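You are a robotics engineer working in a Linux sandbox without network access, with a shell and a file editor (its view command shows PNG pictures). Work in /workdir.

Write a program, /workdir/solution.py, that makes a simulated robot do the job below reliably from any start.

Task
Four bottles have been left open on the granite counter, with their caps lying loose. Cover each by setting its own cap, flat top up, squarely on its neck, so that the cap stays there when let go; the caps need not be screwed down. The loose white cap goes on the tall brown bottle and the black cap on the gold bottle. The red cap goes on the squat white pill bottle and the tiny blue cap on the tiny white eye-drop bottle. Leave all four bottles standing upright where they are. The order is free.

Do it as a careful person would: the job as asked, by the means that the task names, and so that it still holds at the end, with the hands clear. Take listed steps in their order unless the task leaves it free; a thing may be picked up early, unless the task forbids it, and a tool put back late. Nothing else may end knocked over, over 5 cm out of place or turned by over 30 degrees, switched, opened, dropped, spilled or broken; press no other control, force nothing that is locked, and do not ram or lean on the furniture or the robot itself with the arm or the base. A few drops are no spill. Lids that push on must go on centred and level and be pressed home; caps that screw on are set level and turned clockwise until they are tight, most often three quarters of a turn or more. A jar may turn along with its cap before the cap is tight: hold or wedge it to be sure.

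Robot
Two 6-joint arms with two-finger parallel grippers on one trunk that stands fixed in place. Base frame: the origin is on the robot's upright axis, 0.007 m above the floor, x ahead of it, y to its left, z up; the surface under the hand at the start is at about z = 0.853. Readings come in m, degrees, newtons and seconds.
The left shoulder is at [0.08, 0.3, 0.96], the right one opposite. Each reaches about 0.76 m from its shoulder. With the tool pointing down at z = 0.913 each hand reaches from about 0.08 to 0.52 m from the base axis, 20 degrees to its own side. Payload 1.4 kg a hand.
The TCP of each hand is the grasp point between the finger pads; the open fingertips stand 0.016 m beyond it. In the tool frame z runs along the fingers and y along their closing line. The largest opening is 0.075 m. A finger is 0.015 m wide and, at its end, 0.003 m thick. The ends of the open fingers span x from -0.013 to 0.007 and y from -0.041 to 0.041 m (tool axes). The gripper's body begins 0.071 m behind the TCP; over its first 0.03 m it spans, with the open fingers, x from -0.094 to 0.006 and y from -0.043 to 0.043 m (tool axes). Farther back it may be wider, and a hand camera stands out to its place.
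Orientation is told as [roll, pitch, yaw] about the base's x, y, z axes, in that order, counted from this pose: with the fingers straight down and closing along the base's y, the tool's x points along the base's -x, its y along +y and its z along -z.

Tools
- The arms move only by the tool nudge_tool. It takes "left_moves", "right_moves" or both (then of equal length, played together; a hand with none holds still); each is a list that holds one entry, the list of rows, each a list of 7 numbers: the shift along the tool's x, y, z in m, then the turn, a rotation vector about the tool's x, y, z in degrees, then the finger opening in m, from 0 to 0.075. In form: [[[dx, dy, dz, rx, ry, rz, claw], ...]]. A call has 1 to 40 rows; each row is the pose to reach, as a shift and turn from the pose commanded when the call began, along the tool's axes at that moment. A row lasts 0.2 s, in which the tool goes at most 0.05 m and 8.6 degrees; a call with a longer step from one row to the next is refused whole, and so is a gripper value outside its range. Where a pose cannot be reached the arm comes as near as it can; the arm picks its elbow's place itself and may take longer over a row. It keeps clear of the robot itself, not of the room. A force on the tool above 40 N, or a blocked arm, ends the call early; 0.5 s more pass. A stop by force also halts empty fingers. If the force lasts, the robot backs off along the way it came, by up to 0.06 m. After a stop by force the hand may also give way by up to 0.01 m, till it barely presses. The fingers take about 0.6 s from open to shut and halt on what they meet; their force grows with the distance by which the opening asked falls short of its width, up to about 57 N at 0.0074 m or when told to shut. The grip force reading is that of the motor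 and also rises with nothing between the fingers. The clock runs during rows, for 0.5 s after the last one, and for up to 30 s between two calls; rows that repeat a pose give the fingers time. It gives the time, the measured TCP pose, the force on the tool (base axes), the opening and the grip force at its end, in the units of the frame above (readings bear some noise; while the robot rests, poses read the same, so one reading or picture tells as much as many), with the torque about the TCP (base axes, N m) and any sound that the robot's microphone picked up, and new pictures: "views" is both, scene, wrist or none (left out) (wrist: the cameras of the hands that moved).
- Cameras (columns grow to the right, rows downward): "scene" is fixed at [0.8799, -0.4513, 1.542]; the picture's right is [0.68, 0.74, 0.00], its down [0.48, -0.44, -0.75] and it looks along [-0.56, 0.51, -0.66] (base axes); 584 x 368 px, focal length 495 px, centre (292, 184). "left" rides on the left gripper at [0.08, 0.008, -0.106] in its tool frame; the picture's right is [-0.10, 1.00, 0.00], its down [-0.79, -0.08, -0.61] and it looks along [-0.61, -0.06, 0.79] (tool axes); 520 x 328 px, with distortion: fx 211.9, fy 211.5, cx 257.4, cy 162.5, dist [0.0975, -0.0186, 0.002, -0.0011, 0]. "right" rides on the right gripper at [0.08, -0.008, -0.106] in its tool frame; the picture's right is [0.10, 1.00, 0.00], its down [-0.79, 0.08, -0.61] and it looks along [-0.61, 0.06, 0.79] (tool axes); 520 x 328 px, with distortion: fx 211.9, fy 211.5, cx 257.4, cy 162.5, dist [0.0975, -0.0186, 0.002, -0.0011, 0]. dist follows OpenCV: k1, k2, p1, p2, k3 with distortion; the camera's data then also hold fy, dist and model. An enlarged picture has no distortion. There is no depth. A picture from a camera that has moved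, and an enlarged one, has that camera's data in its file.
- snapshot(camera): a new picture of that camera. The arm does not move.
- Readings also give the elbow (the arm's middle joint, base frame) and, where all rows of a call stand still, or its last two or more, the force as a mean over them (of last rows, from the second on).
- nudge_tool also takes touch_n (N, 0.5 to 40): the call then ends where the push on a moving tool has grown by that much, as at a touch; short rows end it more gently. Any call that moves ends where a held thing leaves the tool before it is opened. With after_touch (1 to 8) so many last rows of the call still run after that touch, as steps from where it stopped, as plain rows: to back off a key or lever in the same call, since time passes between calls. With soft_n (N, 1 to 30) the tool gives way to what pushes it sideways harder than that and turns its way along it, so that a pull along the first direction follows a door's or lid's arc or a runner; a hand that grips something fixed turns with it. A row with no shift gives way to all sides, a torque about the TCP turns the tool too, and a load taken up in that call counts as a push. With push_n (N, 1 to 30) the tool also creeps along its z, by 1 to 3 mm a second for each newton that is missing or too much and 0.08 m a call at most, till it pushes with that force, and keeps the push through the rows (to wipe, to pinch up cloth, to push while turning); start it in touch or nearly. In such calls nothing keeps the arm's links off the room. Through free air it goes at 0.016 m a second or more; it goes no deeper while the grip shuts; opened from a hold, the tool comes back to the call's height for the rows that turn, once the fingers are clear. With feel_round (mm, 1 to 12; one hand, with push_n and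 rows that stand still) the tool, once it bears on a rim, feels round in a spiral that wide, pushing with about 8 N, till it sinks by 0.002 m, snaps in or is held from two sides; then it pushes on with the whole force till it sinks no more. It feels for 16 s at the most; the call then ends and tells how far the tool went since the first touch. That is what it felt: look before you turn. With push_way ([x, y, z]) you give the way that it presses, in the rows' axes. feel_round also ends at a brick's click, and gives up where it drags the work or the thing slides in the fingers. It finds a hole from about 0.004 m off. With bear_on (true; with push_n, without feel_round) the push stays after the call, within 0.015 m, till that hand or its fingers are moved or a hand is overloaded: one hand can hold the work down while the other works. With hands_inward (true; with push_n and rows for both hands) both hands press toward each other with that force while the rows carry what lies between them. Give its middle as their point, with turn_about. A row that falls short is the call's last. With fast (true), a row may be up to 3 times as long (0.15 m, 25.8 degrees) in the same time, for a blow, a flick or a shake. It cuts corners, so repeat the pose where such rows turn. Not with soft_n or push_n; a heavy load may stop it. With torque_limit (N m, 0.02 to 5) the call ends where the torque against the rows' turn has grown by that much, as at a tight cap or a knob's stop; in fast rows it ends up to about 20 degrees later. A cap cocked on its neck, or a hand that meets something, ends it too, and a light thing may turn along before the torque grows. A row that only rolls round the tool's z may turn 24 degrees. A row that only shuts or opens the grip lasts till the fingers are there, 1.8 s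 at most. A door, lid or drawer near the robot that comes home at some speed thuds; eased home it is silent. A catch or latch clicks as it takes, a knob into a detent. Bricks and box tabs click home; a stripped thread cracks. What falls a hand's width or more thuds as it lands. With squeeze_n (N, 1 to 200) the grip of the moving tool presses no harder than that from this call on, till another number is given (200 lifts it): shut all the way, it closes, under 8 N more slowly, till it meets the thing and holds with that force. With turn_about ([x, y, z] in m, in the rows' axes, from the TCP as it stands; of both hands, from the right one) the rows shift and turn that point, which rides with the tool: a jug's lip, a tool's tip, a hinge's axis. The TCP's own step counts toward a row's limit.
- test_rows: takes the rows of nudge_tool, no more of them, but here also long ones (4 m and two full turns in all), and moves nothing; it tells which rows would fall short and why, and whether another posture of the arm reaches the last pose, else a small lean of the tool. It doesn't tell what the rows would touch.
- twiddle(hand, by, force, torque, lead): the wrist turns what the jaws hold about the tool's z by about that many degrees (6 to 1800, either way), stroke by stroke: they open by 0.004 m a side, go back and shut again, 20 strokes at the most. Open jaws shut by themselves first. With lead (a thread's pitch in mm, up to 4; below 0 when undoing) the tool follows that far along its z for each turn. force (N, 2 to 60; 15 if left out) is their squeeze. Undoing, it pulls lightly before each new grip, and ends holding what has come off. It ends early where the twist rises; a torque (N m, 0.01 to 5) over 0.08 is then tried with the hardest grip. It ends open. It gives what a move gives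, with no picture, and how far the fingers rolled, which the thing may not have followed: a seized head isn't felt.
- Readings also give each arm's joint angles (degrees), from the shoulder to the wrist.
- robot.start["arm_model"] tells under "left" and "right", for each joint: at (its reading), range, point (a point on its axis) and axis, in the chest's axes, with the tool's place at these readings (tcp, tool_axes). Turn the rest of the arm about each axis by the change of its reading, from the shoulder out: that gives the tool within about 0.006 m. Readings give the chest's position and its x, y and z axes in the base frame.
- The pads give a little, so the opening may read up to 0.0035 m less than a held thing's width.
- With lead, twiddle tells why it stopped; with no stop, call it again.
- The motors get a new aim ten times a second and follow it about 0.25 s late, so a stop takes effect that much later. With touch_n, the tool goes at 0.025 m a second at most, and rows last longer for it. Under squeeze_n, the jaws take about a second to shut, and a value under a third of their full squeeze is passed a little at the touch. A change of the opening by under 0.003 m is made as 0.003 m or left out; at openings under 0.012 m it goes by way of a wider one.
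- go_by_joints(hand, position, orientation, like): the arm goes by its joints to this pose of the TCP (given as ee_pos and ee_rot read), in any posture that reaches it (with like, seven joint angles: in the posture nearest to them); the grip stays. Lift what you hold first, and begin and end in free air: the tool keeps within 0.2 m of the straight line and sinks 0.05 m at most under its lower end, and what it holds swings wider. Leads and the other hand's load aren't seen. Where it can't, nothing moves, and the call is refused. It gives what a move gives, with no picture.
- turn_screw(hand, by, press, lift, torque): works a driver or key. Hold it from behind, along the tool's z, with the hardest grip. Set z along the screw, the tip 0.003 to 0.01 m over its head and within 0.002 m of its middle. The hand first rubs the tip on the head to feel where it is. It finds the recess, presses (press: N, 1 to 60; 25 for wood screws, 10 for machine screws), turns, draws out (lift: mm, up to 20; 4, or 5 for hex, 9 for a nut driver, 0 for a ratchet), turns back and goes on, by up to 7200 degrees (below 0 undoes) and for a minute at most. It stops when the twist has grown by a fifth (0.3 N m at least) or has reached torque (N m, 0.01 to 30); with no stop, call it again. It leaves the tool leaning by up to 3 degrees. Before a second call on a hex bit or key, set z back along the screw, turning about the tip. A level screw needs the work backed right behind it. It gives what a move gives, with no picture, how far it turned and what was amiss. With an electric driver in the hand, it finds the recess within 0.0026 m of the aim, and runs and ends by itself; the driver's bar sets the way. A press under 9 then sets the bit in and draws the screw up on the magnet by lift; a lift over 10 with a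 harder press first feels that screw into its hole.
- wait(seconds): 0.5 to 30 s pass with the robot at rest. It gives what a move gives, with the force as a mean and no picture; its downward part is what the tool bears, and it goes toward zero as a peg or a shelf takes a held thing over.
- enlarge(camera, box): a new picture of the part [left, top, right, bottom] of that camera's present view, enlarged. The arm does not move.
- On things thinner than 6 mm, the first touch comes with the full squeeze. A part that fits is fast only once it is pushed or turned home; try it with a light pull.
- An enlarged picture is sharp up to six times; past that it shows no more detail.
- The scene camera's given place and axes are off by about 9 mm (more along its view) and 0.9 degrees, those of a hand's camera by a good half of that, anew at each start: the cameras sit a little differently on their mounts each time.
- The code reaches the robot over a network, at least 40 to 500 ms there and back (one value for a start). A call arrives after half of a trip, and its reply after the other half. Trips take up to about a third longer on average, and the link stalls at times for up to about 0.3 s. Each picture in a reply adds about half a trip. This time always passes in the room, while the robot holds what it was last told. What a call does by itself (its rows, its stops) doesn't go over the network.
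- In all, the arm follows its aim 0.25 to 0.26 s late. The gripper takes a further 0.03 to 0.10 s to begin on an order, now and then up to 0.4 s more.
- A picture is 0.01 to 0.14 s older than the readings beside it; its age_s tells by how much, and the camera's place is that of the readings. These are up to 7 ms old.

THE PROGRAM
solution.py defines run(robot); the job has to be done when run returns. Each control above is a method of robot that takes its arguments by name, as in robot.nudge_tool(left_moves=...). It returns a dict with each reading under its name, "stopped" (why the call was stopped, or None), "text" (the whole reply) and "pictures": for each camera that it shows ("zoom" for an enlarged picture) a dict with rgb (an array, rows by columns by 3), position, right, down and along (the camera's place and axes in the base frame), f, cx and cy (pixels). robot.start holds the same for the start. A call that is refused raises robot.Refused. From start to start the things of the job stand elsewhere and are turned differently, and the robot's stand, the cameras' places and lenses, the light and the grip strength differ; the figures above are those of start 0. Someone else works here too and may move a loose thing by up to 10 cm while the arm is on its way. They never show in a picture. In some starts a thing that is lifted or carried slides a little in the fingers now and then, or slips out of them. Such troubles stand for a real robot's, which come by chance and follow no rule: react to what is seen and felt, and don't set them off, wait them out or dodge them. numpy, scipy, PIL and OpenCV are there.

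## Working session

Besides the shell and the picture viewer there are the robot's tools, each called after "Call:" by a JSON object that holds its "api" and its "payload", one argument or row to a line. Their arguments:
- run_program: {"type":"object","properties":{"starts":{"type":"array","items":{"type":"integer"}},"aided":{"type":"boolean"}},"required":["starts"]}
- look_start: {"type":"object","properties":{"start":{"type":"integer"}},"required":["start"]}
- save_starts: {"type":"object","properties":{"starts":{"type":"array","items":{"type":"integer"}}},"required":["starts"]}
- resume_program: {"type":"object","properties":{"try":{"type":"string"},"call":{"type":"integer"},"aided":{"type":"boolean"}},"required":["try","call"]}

Start 0 reads:
clock: 0.0
left_ee_pos: [0.3976, 0.3032, 0.8874]
left_ee_rot: [0.5, -0.2, -0.1]
left_force: [-1.5, -0.1, -0.3]
left_ft_torque: [-0.02, -0.03, 0.0]
left_width: 0.075
left_finger_force: 0.0
left_joint angles: [-0.2, 26.5, 0.0, 93.0, 60.3, 90.5, -0.3]
left_elbow: [0.1982, 0.3011, 1.196]
right_ee_pos: [0.3945, -0.3003, 0.8854]
right_ee_rot: [0.5, 0.5, 0.1]
right_force: [-0.3, 0.0, -0.9]
right_ft_torque: [0.02, 0.01, 0.0]
right_width: 0.075
right_finger_force: 0.0
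right_joint angles: [-0.3, 26.7, 0.0, 93.3, 60.5, 89.5, -0.3]
right_elbow: [0.1979, -0.3011, 1.196]
chest position: [0.0001, -0.0, 0.96]
chest axes: [[1.0, 0.0, 0.0], [0.0, 1.0, 0.0], [0.0, 0.0, 1.0]]
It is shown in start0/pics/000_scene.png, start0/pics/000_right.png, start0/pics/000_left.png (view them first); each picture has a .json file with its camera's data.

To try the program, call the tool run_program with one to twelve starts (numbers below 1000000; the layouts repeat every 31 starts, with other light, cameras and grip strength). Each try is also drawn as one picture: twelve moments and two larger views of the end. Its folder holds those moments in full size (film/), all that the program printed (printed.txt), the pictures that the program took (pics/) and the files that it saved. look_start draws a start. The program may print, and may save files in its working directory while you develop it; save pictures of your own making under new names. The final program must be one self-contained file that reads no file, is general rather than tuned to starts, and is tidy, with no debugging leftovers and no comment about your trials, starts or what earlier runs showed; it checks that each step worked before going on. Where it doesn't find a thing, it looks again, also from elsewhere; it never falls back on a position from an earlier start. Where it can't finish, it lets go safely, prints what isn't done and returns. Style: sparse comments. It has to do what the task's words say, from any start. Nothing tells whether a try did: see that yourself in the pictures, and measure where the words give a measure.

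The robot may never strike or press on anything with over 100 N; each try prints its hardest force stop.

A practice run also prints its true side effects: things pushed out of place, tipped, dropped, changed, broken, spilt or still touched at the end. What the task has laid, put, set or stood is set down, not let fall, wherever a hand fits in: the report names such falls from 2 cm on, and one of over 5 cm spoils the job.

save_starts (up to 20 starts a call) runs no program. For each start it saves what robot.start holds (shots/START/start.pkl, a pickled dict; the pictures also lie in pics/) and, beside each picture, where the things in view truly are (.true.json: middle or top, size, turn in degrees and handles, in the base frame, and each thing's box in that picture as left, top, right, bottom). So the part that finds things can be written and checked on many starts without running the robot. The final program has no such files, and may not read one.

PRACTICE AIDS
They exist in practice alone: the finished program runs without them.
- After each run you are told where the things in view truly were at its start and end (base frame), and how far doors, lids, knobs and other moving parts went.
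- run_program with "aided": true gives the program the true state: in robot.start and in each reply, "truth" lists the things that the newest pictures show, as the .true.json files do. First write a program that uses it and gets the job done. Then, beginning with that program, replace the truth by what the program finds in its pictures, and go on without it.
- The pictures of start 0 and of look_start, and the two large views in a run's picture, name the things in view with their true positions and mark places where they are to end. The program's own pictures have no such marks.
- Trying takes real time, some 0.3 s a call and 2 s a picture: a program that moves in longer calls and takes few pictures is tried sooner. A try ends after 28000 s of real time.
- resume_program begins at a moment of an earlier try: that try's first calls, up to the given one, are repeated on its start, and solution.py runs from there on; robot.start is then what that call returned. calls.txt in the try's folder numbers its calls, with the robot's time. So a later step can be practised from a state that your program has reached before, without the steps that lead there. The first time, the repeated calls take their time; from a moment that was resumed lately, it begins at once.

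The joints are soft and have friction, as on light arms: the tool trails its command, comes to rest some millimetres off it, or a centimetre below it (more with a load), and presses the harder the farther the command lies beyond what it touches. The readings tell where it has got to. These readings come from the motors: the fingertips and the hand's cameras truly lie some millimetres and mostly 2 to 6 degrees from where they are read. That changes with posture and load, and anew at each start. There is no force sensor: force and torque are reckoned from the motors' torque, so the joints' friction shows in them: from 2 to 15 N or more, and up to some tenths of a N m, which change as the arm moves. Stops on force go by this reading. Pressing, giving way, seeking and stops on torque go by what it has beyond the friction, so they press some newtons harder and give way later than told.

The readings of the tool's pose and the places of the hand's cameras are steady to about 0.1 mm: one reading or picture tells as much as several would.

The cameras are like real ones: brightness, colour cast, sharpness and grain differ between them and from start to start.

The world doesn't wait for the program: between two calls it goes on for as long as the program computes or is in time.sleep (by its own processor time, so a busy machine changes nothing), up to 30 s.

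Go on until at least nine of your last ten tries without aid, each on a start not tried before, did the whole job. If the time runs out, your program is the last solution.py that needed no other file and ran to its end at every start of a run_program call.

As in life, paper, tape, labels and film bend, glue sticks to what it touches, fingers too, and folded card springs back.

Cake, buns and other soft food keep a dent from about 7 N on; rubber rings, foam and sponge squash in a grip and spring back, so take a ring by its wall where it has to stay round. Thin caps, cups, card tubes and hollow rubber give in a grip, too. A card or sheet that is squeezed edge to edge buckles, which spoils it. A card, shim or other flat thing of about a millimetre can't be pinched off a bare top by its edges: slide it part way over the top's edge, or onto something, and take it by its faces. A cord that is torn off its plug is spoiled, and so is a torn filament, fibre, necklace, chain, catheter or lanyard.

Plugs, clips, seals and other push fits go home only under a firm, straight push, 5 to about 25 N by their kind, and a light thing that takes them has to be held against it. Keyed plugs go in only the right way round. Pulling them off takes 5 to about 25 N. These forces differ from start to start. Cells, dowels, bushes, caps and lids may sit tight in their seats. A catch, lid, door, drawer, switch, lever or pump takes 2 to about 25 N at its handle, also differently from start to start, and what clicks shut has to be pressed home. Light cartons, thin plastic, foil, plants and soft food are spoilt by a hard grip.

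```bash
cd /workdir && ls -laR . | head -50 && cat start0/pics/*.json && nproc && free -g && python3 -c "import cv2, scipy, numpy; print(cv2.__version__, scipy.__version__, numpy.__version__)"; pip list 2>/dev/null
```

```text
.:
total 16
drwxr-xr-x  4 agent agent 4096 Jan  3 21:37 .
drwxr-xr-x 22 root  root  4096 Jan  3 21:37 ..
drwxr-xr-x  2 agent agent 4096 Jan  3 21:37 pics
drwxr-xr-x  3 agent agent 4096 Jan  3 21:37 start0

./pics:
total 8
drwxr-xr-x 2 agent agent 4096 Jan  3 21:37 .
drwxr-xr-x 4 agent agent 4096 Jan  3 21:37 ..

./start0:
total 12
drwxr-xr-x 3 agent agent 4096 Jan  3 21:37 .
drwxr-xr-x 4 agent agent 4096 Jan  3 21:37 ..
drwxr-xr-x 2 agent agent 4096 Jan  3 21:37 pics

./start0/pics:
total 904
drwxr-xr-x 2 agent agent   4096 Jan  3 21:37 .
drwxr-xr-x 3 agent agent   4096 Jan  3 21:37 ..
-rw-r--r-- 1 agent agent    275 Jan  1  1970 000_left.json
-rw-r--r-- 1 agent agent 247001 Jan  1  1970 000_left.png
-rw-r--r-- 1 agent agent    275 Jan  1  1970 000_right.json
-rw-r--r-- 1 agent agent 261075 Jan  1  1970 000_right.png
-rw-r--r-- 1 agent agent    195 Jan  1  1970 000_scene.json
-rw-r--r-- 1 agent agent 389321 Jan  1  1970 000_scene.png
{"position": [0.3181, 0.3095, 0.9944], "right": [0.099, 0.995, 0.0088], "down": [0.7852, -0.0837, 0.6136], "along": [0.6112, -0.0538, -0.7896], "f": 211.9, "cx": 257.4, "cy": 162.5, "fy": 211.5, "dist": [0.0975, -0.0186, 0.002, -0.0011, 0], "model": "radial", "age_s": 0.027}{"position": [0.3168, -0.3093, 0.9924], "right": [-0.0988, 0.9951, 0.01], "down": [0.7927, 0.0727, 0.6054], "along": [0.6017, 0.0678, -0.7959], "f": 211.9, "cx": 257.4, "cy": 162.5, "fy": 211.5, "dist": [0.0975, -0.0186, 0.002, -0.0011, 0], "model": "radial", "age_s": 0.047}{"position": [0.8799, -0.4513, 1.542], "right": [0.6774, 0.7357, 0.0], "down":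 [0.4829, -0.4447, -0.7544], "along": [-0.555, 0.511, -0.6565], "f": 494.9, "cx": 292.0, "cy": 184.0, "age_s": 0.059}2
               total        used        free      shared  buff/cache   available
Mem:               3           0           3           0           0           3
Swap:              0           0           0
4.12.0 1.16.1 2.3.5
```

View /workdir/start0/pics/000_scene.png

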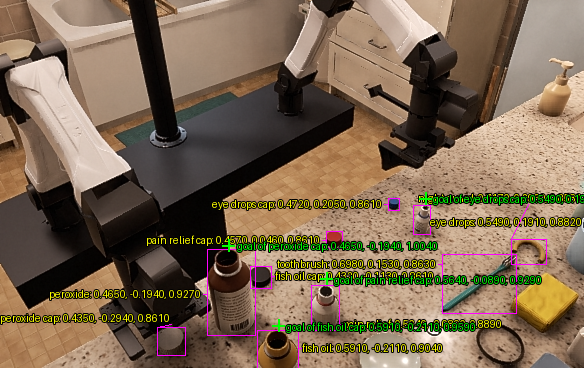

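View /workdir/start0/pics/000_right.png

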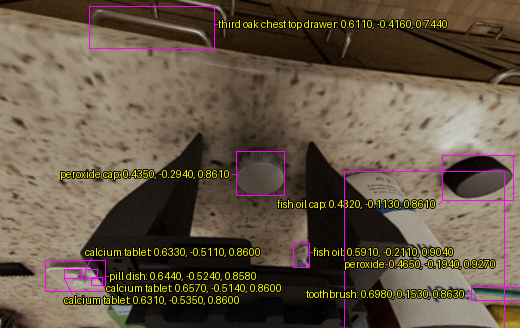

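View /workdir/start0/pics/000_left.png

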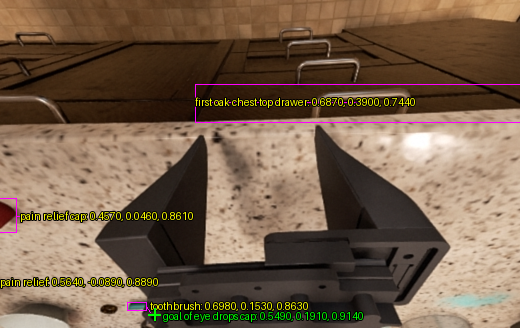

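Call:
{"api": "save_starts", "payload": {
  "starts": [0,1,2,3,4,5,6,7,8,9,10,11,12,13,14,15,16,17,18,19]
}}

```text
shots/0: start.pkl, pics/000_scene.true.json, pics/000_right.true.json, pics/000_left.true.json
shots/1: start.pkl, pics/000_scene.true.json, pics/000_right.true.json, pics/000_left.true.json
shots/2: start.pkl, pics/000_scene.true.json, pics/000_right.true.json, pics/000_left.true.json
shots/3: start.pkl, pics/000_scene.true.json, pics/000_right.true.json, pics/000_left.true.json
shots/4: start.pkl, pics/000_scene.true.json, pics/000_right.true.json, pics/000_left.true.json
shots/5: start.pkl, pics/000_scene.true.json, pics/000_right.true.json, pics/000_left.true.json
shots/6: start.pkl, pics/000_scene.true.json, pics/000_right.true.json, pics/000_left.true.json
shots/7: start.pkl, pics/000_scene.true.json, pics/000_right.true.json, pics/000_left.true.json
shots/8: start.pkl, pics/000_scene.true.json, pics/000_right.true.json, pics/000_left.true.json
shots/9: start.pkl, pics/000_scene.true.json, pics/000_right.true.json, pics/000_left.true.json
shots/10: start.pkl, pics/000_scene.true.json, pics/000_right.true.json, pics/000_left.true.json
shots/11: start.pkl, pics/000_scene.true.json, pics/000_right.true.json, pics/000_left.true.json
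shots/12: start.pkl, pics/000_scene.true.json, pics/000_right.true.json, pics/000_left.true.json
shots/13: start.pkl, pics/000_scene.true.json, pics/000_right.true.json, pics/000_left.true.json
shots/14: start.pkl, pics/000_scene.true.json, pics/000_right.true.json, pics/000_left.true.json
shots/15: start.pkl, pics/000_scene.true.json, pics/000_right.true.json, pics/000_left.true.json
shots/16: start.pkl, pics/000_scene.true.json, pics/000_right.true.json, pics/000_left.true.json
shots/17: start.pkl, pics/000_scene.true.json, pics/000_right.true.json, pics/000_left.true.json
shots/18: start.pkl, pics/000_scene.true.json, pics/000_right.true.json, pics/000_left.true.json
shots/19: start.pkl, pics/000_scene.true.json, pics/000_right.true.json, pics/000_left.true.json
```

```bash
cd /workdir && ls shots/0 shots/0/pics && cat shots/0/pics/000_scene.true.json && echo && python3 -c "
import pickle
d=pickle.load(open('shots/0/start.pkl','rb'))
for k,v in d.items():
    if k=='pictures':
        for c,p in v.items():
            print(c,{a:(b.shape if hasattr(b,'shape') and b.ndim>1 else b) for a,b in p.items()})
    else: print(k,repr(v))
"
```

```text
shots/0:
pics
start.pkl

shots/0/pics:
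000_left.json
000_left.png
000_left.true.json
000_right.json
000_right.png
000_right.true.json
000_scene.json
000_scene.png
000_scene.true.json
{"time_s": 0.0, "things": [{"name": "eye drops cap", "centre": [0.472, 0.205, 0.861], "size": [0.02, 0.02, 0.016], "yaw": -5.0, "tilt": 0, "foot_top_z": [0.853, 0.869], "box": [388, 198, 399, 210]}, {"name": "eye drops", "centre": [0.549, 0.191, 0.882], "size": [0.026, 0.026, 0.058], "yaw": -177.0, "tilt": 0, "foot_top_z": [0.853, 0.911], "box": [413, 205, 430, 234]}, {"name": "pain relief cap", "centre": [0.457, 0.046, 0.861], "size": [0.029, 0.029, 0.016], "yaw": -5.0, "tilt": 0, "foot_top_z": [0.853, 0.869], "box": [326, 231, 342, 248]}, {"name": "pain relief", "centre": [0.564, -0.089, 0.889], "size": [0.042, 0.042, 0.073], "yaw": -41.0, "tilt": 0, "foot_top_z": [0.853, 0.926], "box": [311, 285, 339, 330]}, {"name": "fish oil cap", "centre": [0.432, -0.113, 0.861], "size": [0.036, 0.036, 0.016], "yaw": -5.0, "tilt": 0, "foot_top_z": [0.853, 0.869], "box": [250, 266, 271, 288]}, {"name": "fish oil", "centre": [0.591, -0.211, 0.904], "size": [0.056, 0.056, 0.103], "yaw": -37.0, "tilt": 0, "foot_top_z": [0.853, 0.956], "box": [257, 330, 298, 368]}, {"name": "peroxide cap", "centre": [0.435, -0.294, 0.861], "size": [0.04, 0.04, 0.016], "yaw": -5.0, "tilt": 0, "foot_top_z": [0.853, 0.869], "box": [157, 327, 185, 355]}, {"name": "peroxide", "centre": [0.465, -0.194, 0.927], "size": [0.064, 0.064, 0.148], "yaw": -108.0, "tilt": 0, "foot_top_z": [0.853, 1.001], "box": [207, 249, 255, 335]}, {"name": "third oak chest top drawer", "centre": [0.611, -0.416, 0.744], "handles": [[0.348, -0.392, 0.761]], "moves": "slides", "axis": [-1.0, 0.09, 0.0], "now": 0.0, "shut_open": [0.0, 0.42]}, {"name": "calcium tablet", "centre": [0.633, -0.511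, 0.86], "size": [0.016, 0.016, 0.006], "yaw": 75.0, "tilt": 0, "foot_top_z": [0.857, 0.863]}, {"name": "night guard", "centre": [0.717, 0.293, 0.858], "size": [0.058, 0.047, 0.01], "yaw": 15.0, "tilt": 0, "foot_top_z": [0.853, 0.863], "box": [511, 239, 546, 264]}, {"name": "toothbrush", "centre": [0.698, 0.153, 0.863], "size": [0.185, 0.013, 0.02], "yaw": 83.0, "tilt": 0, "foot_top_z": [0.853, 0.873], "box": [442, 254, 516, 313]}, {"name": "first oak chest top drawer", "centre": [0.687, 0.39, 0.744], "handles": [[0.424, 0.415, 0.761]], "moves": "slides", "axis": [-1.0, 0.09, 0.0], "now": 0.0, "shut_open": [0.0, 0.42]}, {"name": "calcium tablet", "centre": [0.631, -0.535, 0.86], "size": [0.016, 0.016, 0.006], "yaw": -5.0, "tilt": 0, "foot_top_z": [0.857, 0.863]}, {"name": "pill dish", "centre": [0.644, -0.524, 0.858], "size": [0.07, 0.07, 0.01], "yaw": -5.0, "tilt": 0, "foot_top_z": [0.853, 0.863]}, {"name": "calcium tablet", "centre": [0.657, -0.514, 0.86], "size": [0.016, 0.016, 0.006], "yaw": 115.0, "tilt": 0, "foot_top_z": [0.857, 0.863]}]}
stopped None
text 'clock: 0.0\nleft_ee_pos: [0.3976, 0.3032, 0.8874]\nleft_ee_rot: [0.5, -0.2, -0.1]\nleft_force: [-1.5, -0.1, -0.3]\nleft_ft_torque: [-0.02, -0.03, 0.0]\nleft_width: 0.075\nleft_finger_force: 0.0\nleft_joint angles: [-0.2, 26.5, 0.0, 93.0, 60.3, 90.5, -0.3]\nleft_elbow: [0.1982, 0.3011, 1.196]\nright_ee_pos: [0.3945, -0.3003, 0.8854]\nright_ee_rot: [0.5, 0.5, 0.1]\nright_force: [-0.3, 0.0, -0.9]\nright_ft_torque: [0.02, 0.01, 0.0]\nright_width: 0.075\nright_finger_force: 0.0\nright_joint angles: [-0.3, 26.7, 0.0, 93.3, 60.5, 89.5, -0.3]\nright_elbow: [0.1979, -0.3011, 1.196]\nchest position: [0.0001, -0.0, 0.96]\nchest axes: [[1.0, 0.0, 0.0], [0.0, 1.0, 0.0], [0.0, 0.0, 1.0]]'
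clock 0.0
left_ee_pos [0.3976, 0.3032, 0.8874]
left_ee_rot [0.5, -0.2, -0.1]
left_force [-1.5, -0.1, -0.3]
left_ft_torque [-0.02, -0.03, 0.0]
left_width 0.075
left_finger_force 0.0
left_joint angles [-0.2, 26.5, 0.0, 93.0, 60.3, 90.5, -0.3]
left_elbow [0.1982, 0.3011, 1.196]
right_ee_pos [0.3945, -0.3003, 0.8854]
right_ee_rot [0.5, 0.5, 0.1]
right_force [-0.3, 0.0, -0.9]
right_ft_torque [0.02, 0.01, 0.0]
right_width 0.075
right_finger_force 0.0
right_joint angles [-0.3, 26.7, 0.0, 93.3, 60.5, 89.5, -0.3]
right_elbow [0.1979, -0.3011, 1.196]
chest position [0.0001, -0.0, 0.96]
chest axes [[1.0, 0.0, 0.0], [0.0, 1.0, 0.0], [0.0, 0.0, 1.0]]
scene {'position': array([ 0.8799, -0.4513,  1.542 ]), 'right': array([0.6774, 0.7357, 0.    ]), 'down': array([ 0.4829, -0.4447, -0.7544]), 'along': array([-0.555 ,  0.511 , -0.6565]), 'f': 494.9, 'cx': 292.0, 'cy': 184.0, 'age_s': 0.059, 'rgb': (368, 584, 3)}
right {'position': array([ 0.3168, -0.3093,  0.9924]), 'right': array([-0.0988,  0.9951,  0.01  ]), 'down': array([0.7927, 0.0727, 0.6054]), 'along': array([ 0.6017,  0.0678, -0.7959]), 'f': 211.9, 'cx': 257.4, 'cy': 162.5, 'fy': 211.5, 'dist': array([ 0.0975, -0.0186,  0.002 , -0.0011,  0.    ]), 'model': 'radial', 'age_s': 0.047, 'rgb': (328, 520, 3)}
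left {'position': array([0.3181, 0.3095, 0.9944]), 'right': array([0.099 , 0.995 , 0.0088]), 'down': array([ 0.7852, -0.0837,  0.6136]), 'along': array([ 0.6112, -0.0538, -0.7896]), 'f': 211.9, 'cx': 257.4, 'cy': 162.5, 'fy': 211.5, 'dist': array([ 0.0975, -0.0186,  0.002 , -0.0011,  0.    ]), 'model': 'radial', 'age_s': 0.027, 'rgb': (328, 520, 3)}
arm_model {'left': {'at': [-0.24, 26.53, 0.0, 92.96, 60.33, 90.5, -0.33], 'range': [[-148.0, 173.0], [-88.0, 118.0], [0.0, 0.0], [2.0, 175.0], [-88.0, 88.0], [2.0, 178.0], [-118.0, 118.0]], 'point': [[0.06, 0.3, -0.0409], [0.08, 0.3001, 0.0], [0.08, 0.3001, 0.0], [0.1979, 0.3005, 0.2362], [0.4407, 0.3015, 0.1678], [0.4804, 0.3017, 0.0939], [0.4411, 0.3019, 0.0585]], 'axis': [[0.0, 0.0, -1.0], [-0.0041, 1.0, 0.0], [0.0, 0.0, 0.0], [-0.0041, 1.0, 0.0], [-0.0041, 1.0, 0.0], [1.0, 0.0041, 0.0031], [-0.0031, -0.0088, 1.0]], 'slides': [False, False, False, False, False, False, False], 'tcp': [0.3975, 0.3031, -0.0726], 'tool_axes': [[-1.0, 0.0016, -0.0031], [0.0015, 1.0, 0.0088], [0.0031, 0.0088, -1.0]]}, 'right': {'at': [-0.27, 26.66, 0.0, 93.33, 60.53, 89.48, -0.35], 'range': [[-148.0, 173.0], [-88.0, 118.0], [0.0, 0.0], [2.0, 175.0], [-88.0, 88.0], [2.0, 178.0], [-118.0, 118.0]], 'point': [[0.06, -0.3, -0.0409], [0.08, -0.3001, 0.0], [0.08, -0.3001, 0.0], [0.1985, -0.3006, 0.2359], [0.4407, -0.3018, 0.1654], [0.4795, -0.302, 0.0911], [0.4397, -0.3015, 0.0561]], 'axis': [[0.0, 0.0, 1.0], [0.0047, 1.0, 0.0], [0.0, 0.0, 0.0], [0.0047, 1.0, 0.0], [0.0047, 1.0, 0.0], [-0.9999, 0.0047, 0.0091], [-0.0091, 0.0091, -0.9999]], 'slides': [False, False, False, False, False, False, False], 'tcp': [0.3945, -0.3003, -0.0745], 'tool_axes': [[-1.0, -0.0013, 0.0091], [-0.0013, 1.0, 0.0091], [-0.0091, 0.0091, -0.9999]]}}
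```

Call:
{"api": "save_starts", "payload": {
  "starts": [20,21,22,23,24,25,26,27,28,29,30,31,32,33,34,35,36,37,38,39]
}}

```text
shots/20: start.pkl, pics/000_scene.true.json, pics/000_right.true.json, pics/000_left.true.json
shots/21: start.pkl, pics/000_scene.true.json, pics/000_right.true.json, pics/000_left.true.json
shots/22: start.pkl, pics/000_scene.true.json, pics/000_right.true.json, pics/000_left.true.json
shots/23: start.pkl, pics/000_scene.true.json, pics/000_right.true.json, pics/000_left.true.json
shots/24: start.pkl, pics/000_scene.true.json, pics/000_right.true.json, pics/000_left.true.json
shots/25: start.pkl, pics/000_scene.true.json, pics/000_right.true.json, pics/000_left.true.json
shots/26: start.pkl, pics/000_scene.true.json, pics/000_right.true.json, pics/000_left.true.json
shots/27: start.pkl, pics/000_scene.true.json, pics/000_right.true.json, pics/000_left.true.json
shots/28: start.pkl, pics/000_scene.true.json, pics/000_right.true.json, pics/000_left.true.json
shots/29: start.pkl, pics/000_scene.true.json, pics/000_right.true.json, pics/000_left.true.json
shots/30: start.pkl, pics/000_scene.true.json, pics/000_right.true.json, pics/000_left.true.json
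shots/31: start.pkl, pics/000_scene.true.json, pics/000_right.true.json, pics/000_left.true.json
shots/32: start.pkl, pics/000_scene.true.json, pics/000_right.true.json, pics/000_left.true.json
shots/33: start.pkl, pics/000_scene.true.json, pics/000_right.true.json, pics/000_left.true.json
shots/34: start.pkl, pics/000_scene.true.json, pics/000_right.true.json, pics/000_left.true.json
shots/35: start.pkl, pics/000_scene.true.json, pics/000_right.true.json, pics/000_left.true.json
shots/36: start.pkl, pics/000_scene.true.json, pics/000_right.true.json, pics/000_left.true.json
shots/37: start.pkl, pics/000_scene.true.json, pics/000_right.true.json, pics/000_left.true.json
shots/38: start.pkl, pics/000_scene.true.json, pics/000_right.true.json, pics/000_left.true.json
shots/39: start.pkl, pics/000_scene.true.json, pics/000_right.true.json, pics/000_left.true.json
```

```bash
cd /workdir && mkdir -p dev && cat > dev/lay.py <<'E'
import pickle,json,glob,sys,numpy as np
N=['peroxide','peroxide cap','fish oil','fish oil cap','pain relief','pain relief cap','eye drops','eye drops cap']
def truth(s):
    T={}
    for c in ('left','right','scene'):
        for t in json.load(open(f'shots/{s}/pics/000_{c}.true.json'))['things']:
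            T[t['name']]=t
    return T
if __name__=='__main__':
  for s in range(40):
    d=pickle.load(open(f'shots/{s}/start.pkl','rb'));T=truth(s)
    print(s,'cam',d['pictures']['scene']['position'],d['pictures']['scene']['f'],'L',d['left_ee_pos'],'R',d['right_ee_pos'], 'z',T['peroxide']['foot_top_z'][0])
    print('    ',' '.join((f"{T[n]['centre'][0]:.2f},{T[n]['centre'][1]:.2f}" if n in T else '   ---   ')+('|' if i%2 else '') for i,n in enumerate(N)), [ (int(T[n]['size'][0]*1000),int(T[n]['size'][2]*1000)) if n in T else None for n in N], [T[n]['tilt'] for n in N if n in T and T[n]['tilt']])
E
python3 dev/lay.py
python3 -c "
from PIL import Image
for k in range(4):
    im=Image.new('RGB',(584*3,368*3))
    for i in range(9):
        im.paste(Image.open(f'shots/{k*9+i}/pics/000_scene.png'),(584*(i%3),368*(i//3)))
    im.save(f'dev/m{k}.png')
"
```

```text
0 cam [ 0.8799 -0.4513  1.542 ] 494.9 L [0.3976, 0.3032, 0.8874] R [0.3945, -0.3003, 0.8854] z 0.853
     0.47,-0.19 0.43,-0.29| 0.59,-0.21 0.43,-0.11| 0.56,-0.09 0.46,0.05| 0.55,0.19 0.47,0.20| [(64, 148), (40, 16), (56, 103), (36, 16), (42, 73), (29, 16), (26, 58), (20, 16)] []
1 cam [0.69   0.5963 1.5789] 426.6 L [0.3939, 0.2997, 0.8927] R [0.397, -0.3011, 0.8852] z 0.868
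     0.67,-0.27 0.50,-0.31| 0.58,-0.16 0.50,-0.13| 0.68,0.16 0.52,0.03| 0.59,0.06 0.53,0.19| [(64, 148), (40, 16), (56, 103), (36, 16), (42, 73), (29, 16), (26, 58), (20, 16)] []
2 cam [0.8044 0.7071 1.6822] 505.5 L [0.3059, 0.5576, 0.888] R [0.3972, -0.3007, 0.8845] z 0.858
     0.64,-0.08 0.47,-0.21| 0.53,-0.01 0.45,-0.03| 0.52,0.15 0.46,0.13| 0.58,0.16 0.46,0.29| [(64, 148), (40, 16), (56, 103), (36, 16), (42, 73), (29, 16), (26, 58), (20, 16)] []
3 cam [ 0.863  -0.57    1.4905] 505.5 L [0.3968, 0.3011, 0.8851] R [0.3067, -0.2995, 0.8841] z 0.868
     0.54,-0.12 0.48,-0.24| 0.47,0.01 0.47,-0.06| 0.65,0.11 0.48,0.10| 0.66,0.20 0.49,0.26| [(64, 148), (40, 16), (56, 103), (36, 16), (42, 73), (29, 16), (26, 58), (20, 16)] []
4 cam [0.6647 0.8794 1.5853] 505.5 L [0.2938, 0.5667, 0.8877] R [0.3965, -0.3032, 0.8843] z 0.864
     0.64,-0.11 0.52,-0.18| 0.61,0.01 0.48,-0.01| 0.54,0.11 0.48,0.15| 0.52,0.33 0.46,0.31| [(64, 148), (40, 16), (56, 103), (36, 16), (42, 73), (29, 16), (26, 58), (20, 16)] []
5 cam [0.853  0.708  1.6572] 468.3 L [0.3082, 0.5579, 0.8861] R [0.3984, -0.2967, 0.8842] z 0.866
     0.63,-0.18 0.52,-0.21| 0.58,-0.03 0.50,-0.03| 0.63,0.15 0.50,0.13| 0.60,0.31 0.49,0.29| [(64, 148), (40, 16), (56, 103), (36, 16), (42, 73), (29, 16), (26, 58), (20, 16)] []
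6 cam [0.2503 0.8745 1.6062] 461.9 L [0.2828, 0.5751, 0.8891] R [0.3943, -0.2991, 0.8843] z 0.856
     0.62,-0.09 0.55,-0.20| 0.51,0.07 0.51,-0.02| 0.48,0.19 0.51,0.14| 0.54,0.41 0.49,0.30| [(64, 148), (40, 16), (56, 103), (36, 16), (42, 73), (29, 16), (26, 58), (20, 16)] []
7 cam [ 0.9491 -0.4534  1.4652] 505.5 L [0.3969, 0.2976, 0.8909] R [0.4014, -0.2991, 0.8891] z 0.863
     0.59,-0.13 0.50,-0.19| 0.60,-0.01 0.46,-0.01| 0.52,0.15 0.46,0.15| 0.46,0.37 0.44,0.31| [(64, 148), (40, 16), (56, 103), (36, 16), (42, 73), (29, 16), (26, 58), (20, 16)] []
8 cam [ 0.9341 -0.0487  1.7125] 483.6 L [0.3977, 0.2993, 0.8851] R [0.3968, -0.3014, 0.8843] z 0.852
     0.58,-0.30 0.47,-0.32| 0.58,-0.12 0.46,-0.14| 0.51,0.08 0.49,0.02| 0.67,0.05 0.50,0.18| [(64, 148), (40, 16), (56, 103), (36, 16), (42, 73), (29, 16), (26, 58), (20, 16)] []
9 cam [ 1.0172 -0.3777  1.4999] 505.5 L [0.3979, 0.301, 0.8868] R [0.3982, -0.2975, 0.8854] z 0.85
     0.67,-0.09 0.53,-0.24| 0.65,0.03 0.50,-0.06| 0.65,0.11 0.50,0.10| 0.53,0.16 0.49,0.26| [(64, 148), (40, 16), (56, 103), (36, 16), (42, 73), (29, 16), (26, 58), (20, 16)] []
10 cam [0.8911 0.3626 1.6025] 501.7 L [0.3976, 0.2992, 0.8845] R [0.3966, -0.2994, 0.8841] z 0.85
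     0.60,-0.15 0.48,-0.32| 0.62,-0.23 0.47,-0.14| 0.55,-0.04 0.50,0.02| 0.46,0.16 0.51,0.18| [(64, 148), (40, 16), (56, 103), (36, 16), (42, 73), (29, 16), (26, 58), (20, 16)] []
11 cam [ 0.9199 -0.4852  1.4868] 505.5 L [0.3973, 0.2993, 0.8848] R [0.3056, -0.2999, 0.884] z 0.854
     0.45,-0.24 0.46,-0.31| 0.60,-0.10 0.45,-0.13| 0.59,0.09 0.47,0.03| 0.61,0.23 0.48,0.19| [(64, 148), (40, 16), (56, 103), (36, 16), (42, 73), (29, 16), (26, 58), (20, 16)] []
12 cam [ 0.7877 -0.609   1.4471] 475.0 L [0.3985, 0.2968, 0.8869] R [0.3971, -0.3009, 0.8854] z 0.862
     0.54,-0.25 0.46,-0.29| 0.59,0.03 0.44,-0.12| 0.55,0.12 0.45,0.04| 0.57,0.26 0.45,0.20| [(64, 148), (40, 16), (56, 103), (36, 16), (42, 73), (29, 16), (26, 58), (20, 16)] []
13 cam [0.9148 0.0753 1.7006] 495.2 L [0.3973, 0.3001, 0.8849] R [0.3961, -0.303, 0.8844] z 0.858
     0.64,-0.10 0.51,-0.20| 0.57,-0.00 0.47,-0.02| 0.43,0.20 0.46,0.14| 0.63,0.19 0.45,0.30| [(64, 148), (40, 16), (56, 103), (36, 16), (42, 73), (29, 16), (26, 58), (20, 16)] []
14 cam [1.0004 0.0435 1.6859] 494.1 L [0.3984, 0.3031, 0.8861] R [0.3968, -0.3031, 0.8845] z 0.852
     0.59,-0.30 0.49,-0.32| 0.65,-0.20 0.48,-0.14| 0.65,-0.04 0.51,0.01| 0.65,0.04 0.53,0.17| [(64, 148), (40, 16), (56, 103), (36, 16), (42, 73), (29, 16), (26, 58), (20, 16)] []
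15 cam [ 0.9009 -0.4657  1.5857] 478.7 L [0.3936, 0.3008, 0.887] R [0.3966, -0.303, 0.8842] z 0.855
     0.59,-0.27 0.50,-0.33| 0.59,-0.14 0.50,-0.15| 0.53,0.11 0.52,0.01| 0.62,0.17 0.54,0.17| [(64, 148), (40, 16), (56, 103), (36, 16), (42, 73), (29, 16), (26, 58), (20, 16)] []
16 cam [0.7593 0.6376 1.7591] 424.3 L [0.2761, 0.5813, 0.8882] R [0.398, -0.3028, 0.8844] z 0.864
     0.45,-0.09 0.50,-0.19| 0.46,0.07 0.47,-0.01| 0.57,0.20 0.47,0.14| 0.47,0.40 0.46,0.30| [(64, 148), (40, 16), (56, 103), (36, 16), (42, 73), (29, 16), (26, 58), (20, 16)] []
17 cam [0.846  0.5593 1.475 ] 437.7 L [0.3979, 0.3013, 0.8862] R [0.3968, -0.297, 0.8854] z 0.865
     0.59,-0.28 0.48,-0.34| 0.60,-0.09 0.48,-0.16| 0.49,0.06 0.51,-0.00| 0.62,0.04 0.53,0.15| [(64, 148), (40, 16), (56, 103), (36, 16), (42, 73), (29, 16), (26, 58), (20, 16)] []
18 cam [0.823  0.5743 1.5041] 414.6 L [0.3968, 0.3035, 0.8857] R [0.3976, -0.3006, 0.8846] z 0.855
     0.61,-0.29 0.53,-0.28| 0.64,0.00 0.52,-0.10| 0.65,0.08 0.53,0.06| 0.61,0.15 0.54,0.22| [(64, 148), (40, 16), (56, 103), (36, 16), (42, 73), (29, 16), (26, 58), (20, 16)] []
19 cam [0.659  0.6762 1.489 ] 428.4 L [0.3959, 0.2979, 0.8856] R [0.3062, -0.3024, 0.8843] z 0.862
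     0.47,-0.21 0.51,-0.29| 0.65,-0.12 0.51,-0.11| 0.59,0.11 0.53,0.05| 0.72,0.11 0.54,0.20| [(64, 148), (40, 16), (56, 103), (36, 16), (42, 73), (29, 16), (26, 58), (20, 16)] []
20 cam [0.6076 0.8663 1.6244] 462.9 L [0.2835, 0.581, 0.8878] R [0.3965, -0.3004, 0.8842] z 0.854
     0.63,-0.12 0.53,-0.19| 0.52,0.08 0.50,-0.01| 0.63,0.27 0.49,0.15| 0.60,0.37 0.48,0.31| [(64, 148), (40, 16), (56, 103), (36, 16), (42, 73), (29, 16), (26, 58), (20, 16)] []
21 cam [0.3866 0.6899 1.818 ] 454.6 L [0.2987, 0.5624, 0.887] R [0.3991, -0.2966, 0.8848] z 0.864
     0.68,-0.18 0.53,-0.19| 0.60,0.08 0.50,-0.01| 0.64,0.17 0.50,0.15| 0.49,0.24 0.49,0.30| [(64, 148), (40, 16), (56, 103), (36, 16), (42, 73), (29, 16), (26, 58), (20, 16)] []
22 cam [ 0.9379 -0.542   1.4468] 464.3 L [0.397, 0.3034, 0.8852] R [0.3941, -0.3001, 0.8846] z 0.851
     0.64,-0.24 0.54,-0.31| 0.59,-0.10 0.50,-0.13| 0.61,0.07 0.50,0.03| 0.47,0.27 0.49,0.19| [(64, 148), (40, 16), (56, 103), (36, 16), (42, 73), (29, 16), (26, 58), (20, 16)] []
23 cam [ 0.935  -0.4399  1.5746] 505.5 L [0.3936, 0.3031, 0.8913] R [0.3968, -0.3025, 0.8842] z 0.865
     0.62,-0.10 0.50,-0.17| 0.59,0.04 0.46,0.01| 0.53,0.17 0.45,0.17| 0.61,0.36 0.43,0.33| [(64, 148), (40, 16), (56, 103), (36, 16), (42, 73), (29, 16), (26, 58), (20, 16)] []
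24 cam [0.8076 0.5935 1.499 ] 424.8 L [0.3963, 0.2994, 0.8851] R [0.3962, -0.3033, 0.8841] z 0.859
     0.63,-0.31 0.52,-0.28| 0.50,-0.04 0.50,-0.10| 0.65,-0.00 0.52,0.06| 0.49,0.16 0.53,0.22| [(64, 148), (40, 16), (56, 103), (36, 16), (42, 73), (29, 16), (26, 58), (20, 16)] []
25 cam [ 0.9698 -0.2861  1.639 ] 505.5 L [0.3985, 0.3033, 0.8865] R [0.3965, -0.2977, 0.885] z 0.863
     0.59,-0.06 0.49,-0.18| 0.57,0.08 0.46,-0.01| 0.58,0.18 0.46,0.15| 0.63,0.31 0.45,0.32| [(64, 148), (40, 16), (56, 103), (36, 16), (42, 73), (29, 16), (26, 58), (20, 16)] []
26 cam [0.7104 0.8627 1.578 ] 505.5 L [0.2904, 0.5698, 0.8883] R [0.3968, -0.2973, 0.8842] z 0.85
     0.63,-0.12 0.52,-0.21| 0.60,0.07 0.50,-0.04| 0.58,0.23 0.51,0.12| 0.47,0.33 0.51,0.28| [(64, 148), (40, 16), (56, 103), (36, 16), (42, 73), (29, 16), (26, 58), (20, 16)] []
27 cam [ 0.6216 -0.5476  1.7139] 385.2 L [0.3971, 0.2999, 0.8855] R [0.397, -0.2974, 0.8849] z 0.858
     0.61,-0.35 0.49,-0.30| 0.61,-0.21 0.49,-0.12| 0.69,0.13 0.52,0.04| 0.65,0.30 0.54,0.20| [(64, 148), (40, 16), (56, 103), (36, 16), (42, 73), (29, 16), (26, 58), (20, 16)] []
28 cam [0.9092 0.2025 1.7002] 451.2 L [0.3974, 0.2999, 0.8863] R [0.3976, -0.2998, 0.8856] z 0.862
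     0.59,-0.12 0.52,-0.25| 0.60,-0.02 0.48,-0.07| 0.55,0.06 0.48,0.09| 0.66,0.15 0.46,0.25| [(64, 148), (40, 16), (56, 103), (36, 16), (42, 73), (29, 16), (26, 58), (20, 16)] []
29 cam [ 0.6374 -0.4442  1.7667] 446.5 L [0.3038, 0.5595, 0.8885] R [0.3974, -0.3016, 0.8844] z 0.851
     0.58,-0.09 0.51,-0.21| 0.67,-0.08 0.49,-0.03| 0.56,0.10 0.49,0.13| 0.53,0.35 0.49,0.29| [(64, 148), (40, 16), (56, 103), (36, 16), (42, 73), (29, 16), (26, 58), (20, 16)] []
30 cam [0.9245 0.0608 1.6838] 480.1 L [0.3976, 0.3035, 0.8849] R [0.3975, -0.299, 0.8848] z 0.86
     0.58,-0.17 0.47,-0.24| 0.45,0.02 0.45,-0.06| 0.60,0.25 0.47,0.10| 0.62,0.17 0.47,0.26| [(64, 148), (40, 16), (56, 103), (36, 16), (42, 73), (29, 16), (26, 58), (20, 16)] []
31 cam [0.9147 0.0148 1.7107] 493.2 L [0.3975, 0.2974, 0.8856] R [0.3029, -0.3, 0.8844] z 0.866
     0.47,-0.19 0.43,-0.29| 0.59,-0.21 0.43,-0.11| 0.56,-0.09 0.46,0.05| 0.55,0.19 0.47,0.20| [(64, 148), (40, 16), (56, 103), (36, 16), (42, 73), (29, 16), (26, 58), (20, 16)] []
32 cam [0.9989 0.2075 1.6785] 429.0 L [0.3941, 0.2996, 0.8916] R [0.3968, -0.3007, 0.8845] z 0.867
     0.67,-0.27 0.50,-0.31| 0.58,-0.16 0.50,-0.13| 0.68,0.16 0.52,0.03| 0.59,0.06 0.53,0.19| [(64, 148), (40, 16), (56, 103), (36, 16), (42, 73), (29, 16), (26, 58), (20, 16)] []
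33 cam [0.926  0.4137 1.786 ] 505.5 L [0.3057, 0.5575, 0.8885] R [0.3972, -0.2974, 0.8843] z 0.852
     0.64,-0.08 0.47,-0.21| 0.53,-0.01 0.45,-0.03| 0.52,0.15 0.46,0.13| 0.58,0.16 0.46,0.29| [(64, 148), (40, 16), (56, 103), (36, 16), (42, 73), (29, 16), (26, 58), (20, 16)] []
34 cam [0.9575 0.246  1.6322] 403.2 L [0.3969, 0.302, 0.8872] R [0.398, -0.2993, 0.8858] z 0.866
     0.54,-0.12 0.48,-0.24| 0.47,0.01 0.47,-0.06| 0.65,0.11 0.48,0.10| 0.66,0.20 0.49,0.26| [(64, 148), (40, 16), (56, 103), (36, 16), (42, 73), (29, 16), (26, 58), (20, 16)] []
35 cam [ 0.0909 -0.3367  1.7661] 505.5 L [0.2941, 0.5665, 0.8876] R [0.3965, -0.3033, 0.8842] z 0.853
     0.64,-0.11 0.52,-0.18| 0.61,0.01 0.48,-0.01| 0.54,0.11 0.48,0.15| 0.52,0.33 0.46,0.31| [(64, 148), (40, 16), (56, 103), (36, 16), (42, 73), (29, 16), (26, 58), (20, 16)] []
36 cam [0.7039 0.8786 1.5371] 494.5 L [0.3079, 0.5583, 0.8866] R [0.3982, -0.2968, 0.8845] z 0.868
     0.63,-0.18 0.52,-0.21| 0.58,-0.03 0.50,-0.03| 0.63,0.15 0.50,0.13| 0.60,0.31 0.49,0.29| [(64, 148), (40, 16), (56, 103), (36, 16), (42, 73), (29, 16), (26, 58), (20, 16)] []
37 cam [0.7729 0.884  1.5236] 457.2 L [0.2823, 0.5757, 0.8894] R [0.3957, -0.3, 0.8839] z 0.861
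     0.62,-0.09 0.55,-0.20| 0.51,0.07 0.51,-0.02| 0.48,0.19 0.51,0.14| 0.54,0.41 0.49,0.30| [(64, 148), (40, 16), (56, 103), (36, 16), (42, 73), (29, 16), (26, 58), (20, 16)] []
38 cam [0.748  0.6991 1.97  ] 505.5 L [0.397, 0.297, 0.8913] R [0.4016, -0.2992, 0.8889] z 0.853
     0.59,-0.13 0.50,-0.19| 0.60,-0.01 0.46,-0.01| 0.52,0.15 0.46,0.15| 0.46,0.37 0.44,0.31| [(64, 148), (40, 16), (56, 103), (36, 16), (42, 73), (29, 16), (26, 58), (20, 16)] []
39 cam [0.9557 0.1426 1.6943] 441.6 L [0.3976, 0.3031, 0.8858] R [0.3976, -0.3012, 0.8855] z 0.863
     0.58,-0.30 0.47,-0.32| 0.58,-0.12 0.46,-0.14| 0.51,0.08 0.49,0.02| 0.67,0.05 0.50,0.18| [(64, 148), (40, 16), (56, 103), (36, 16), (42, 73), (29, 16), (26, 58), (20, 16)] []
```

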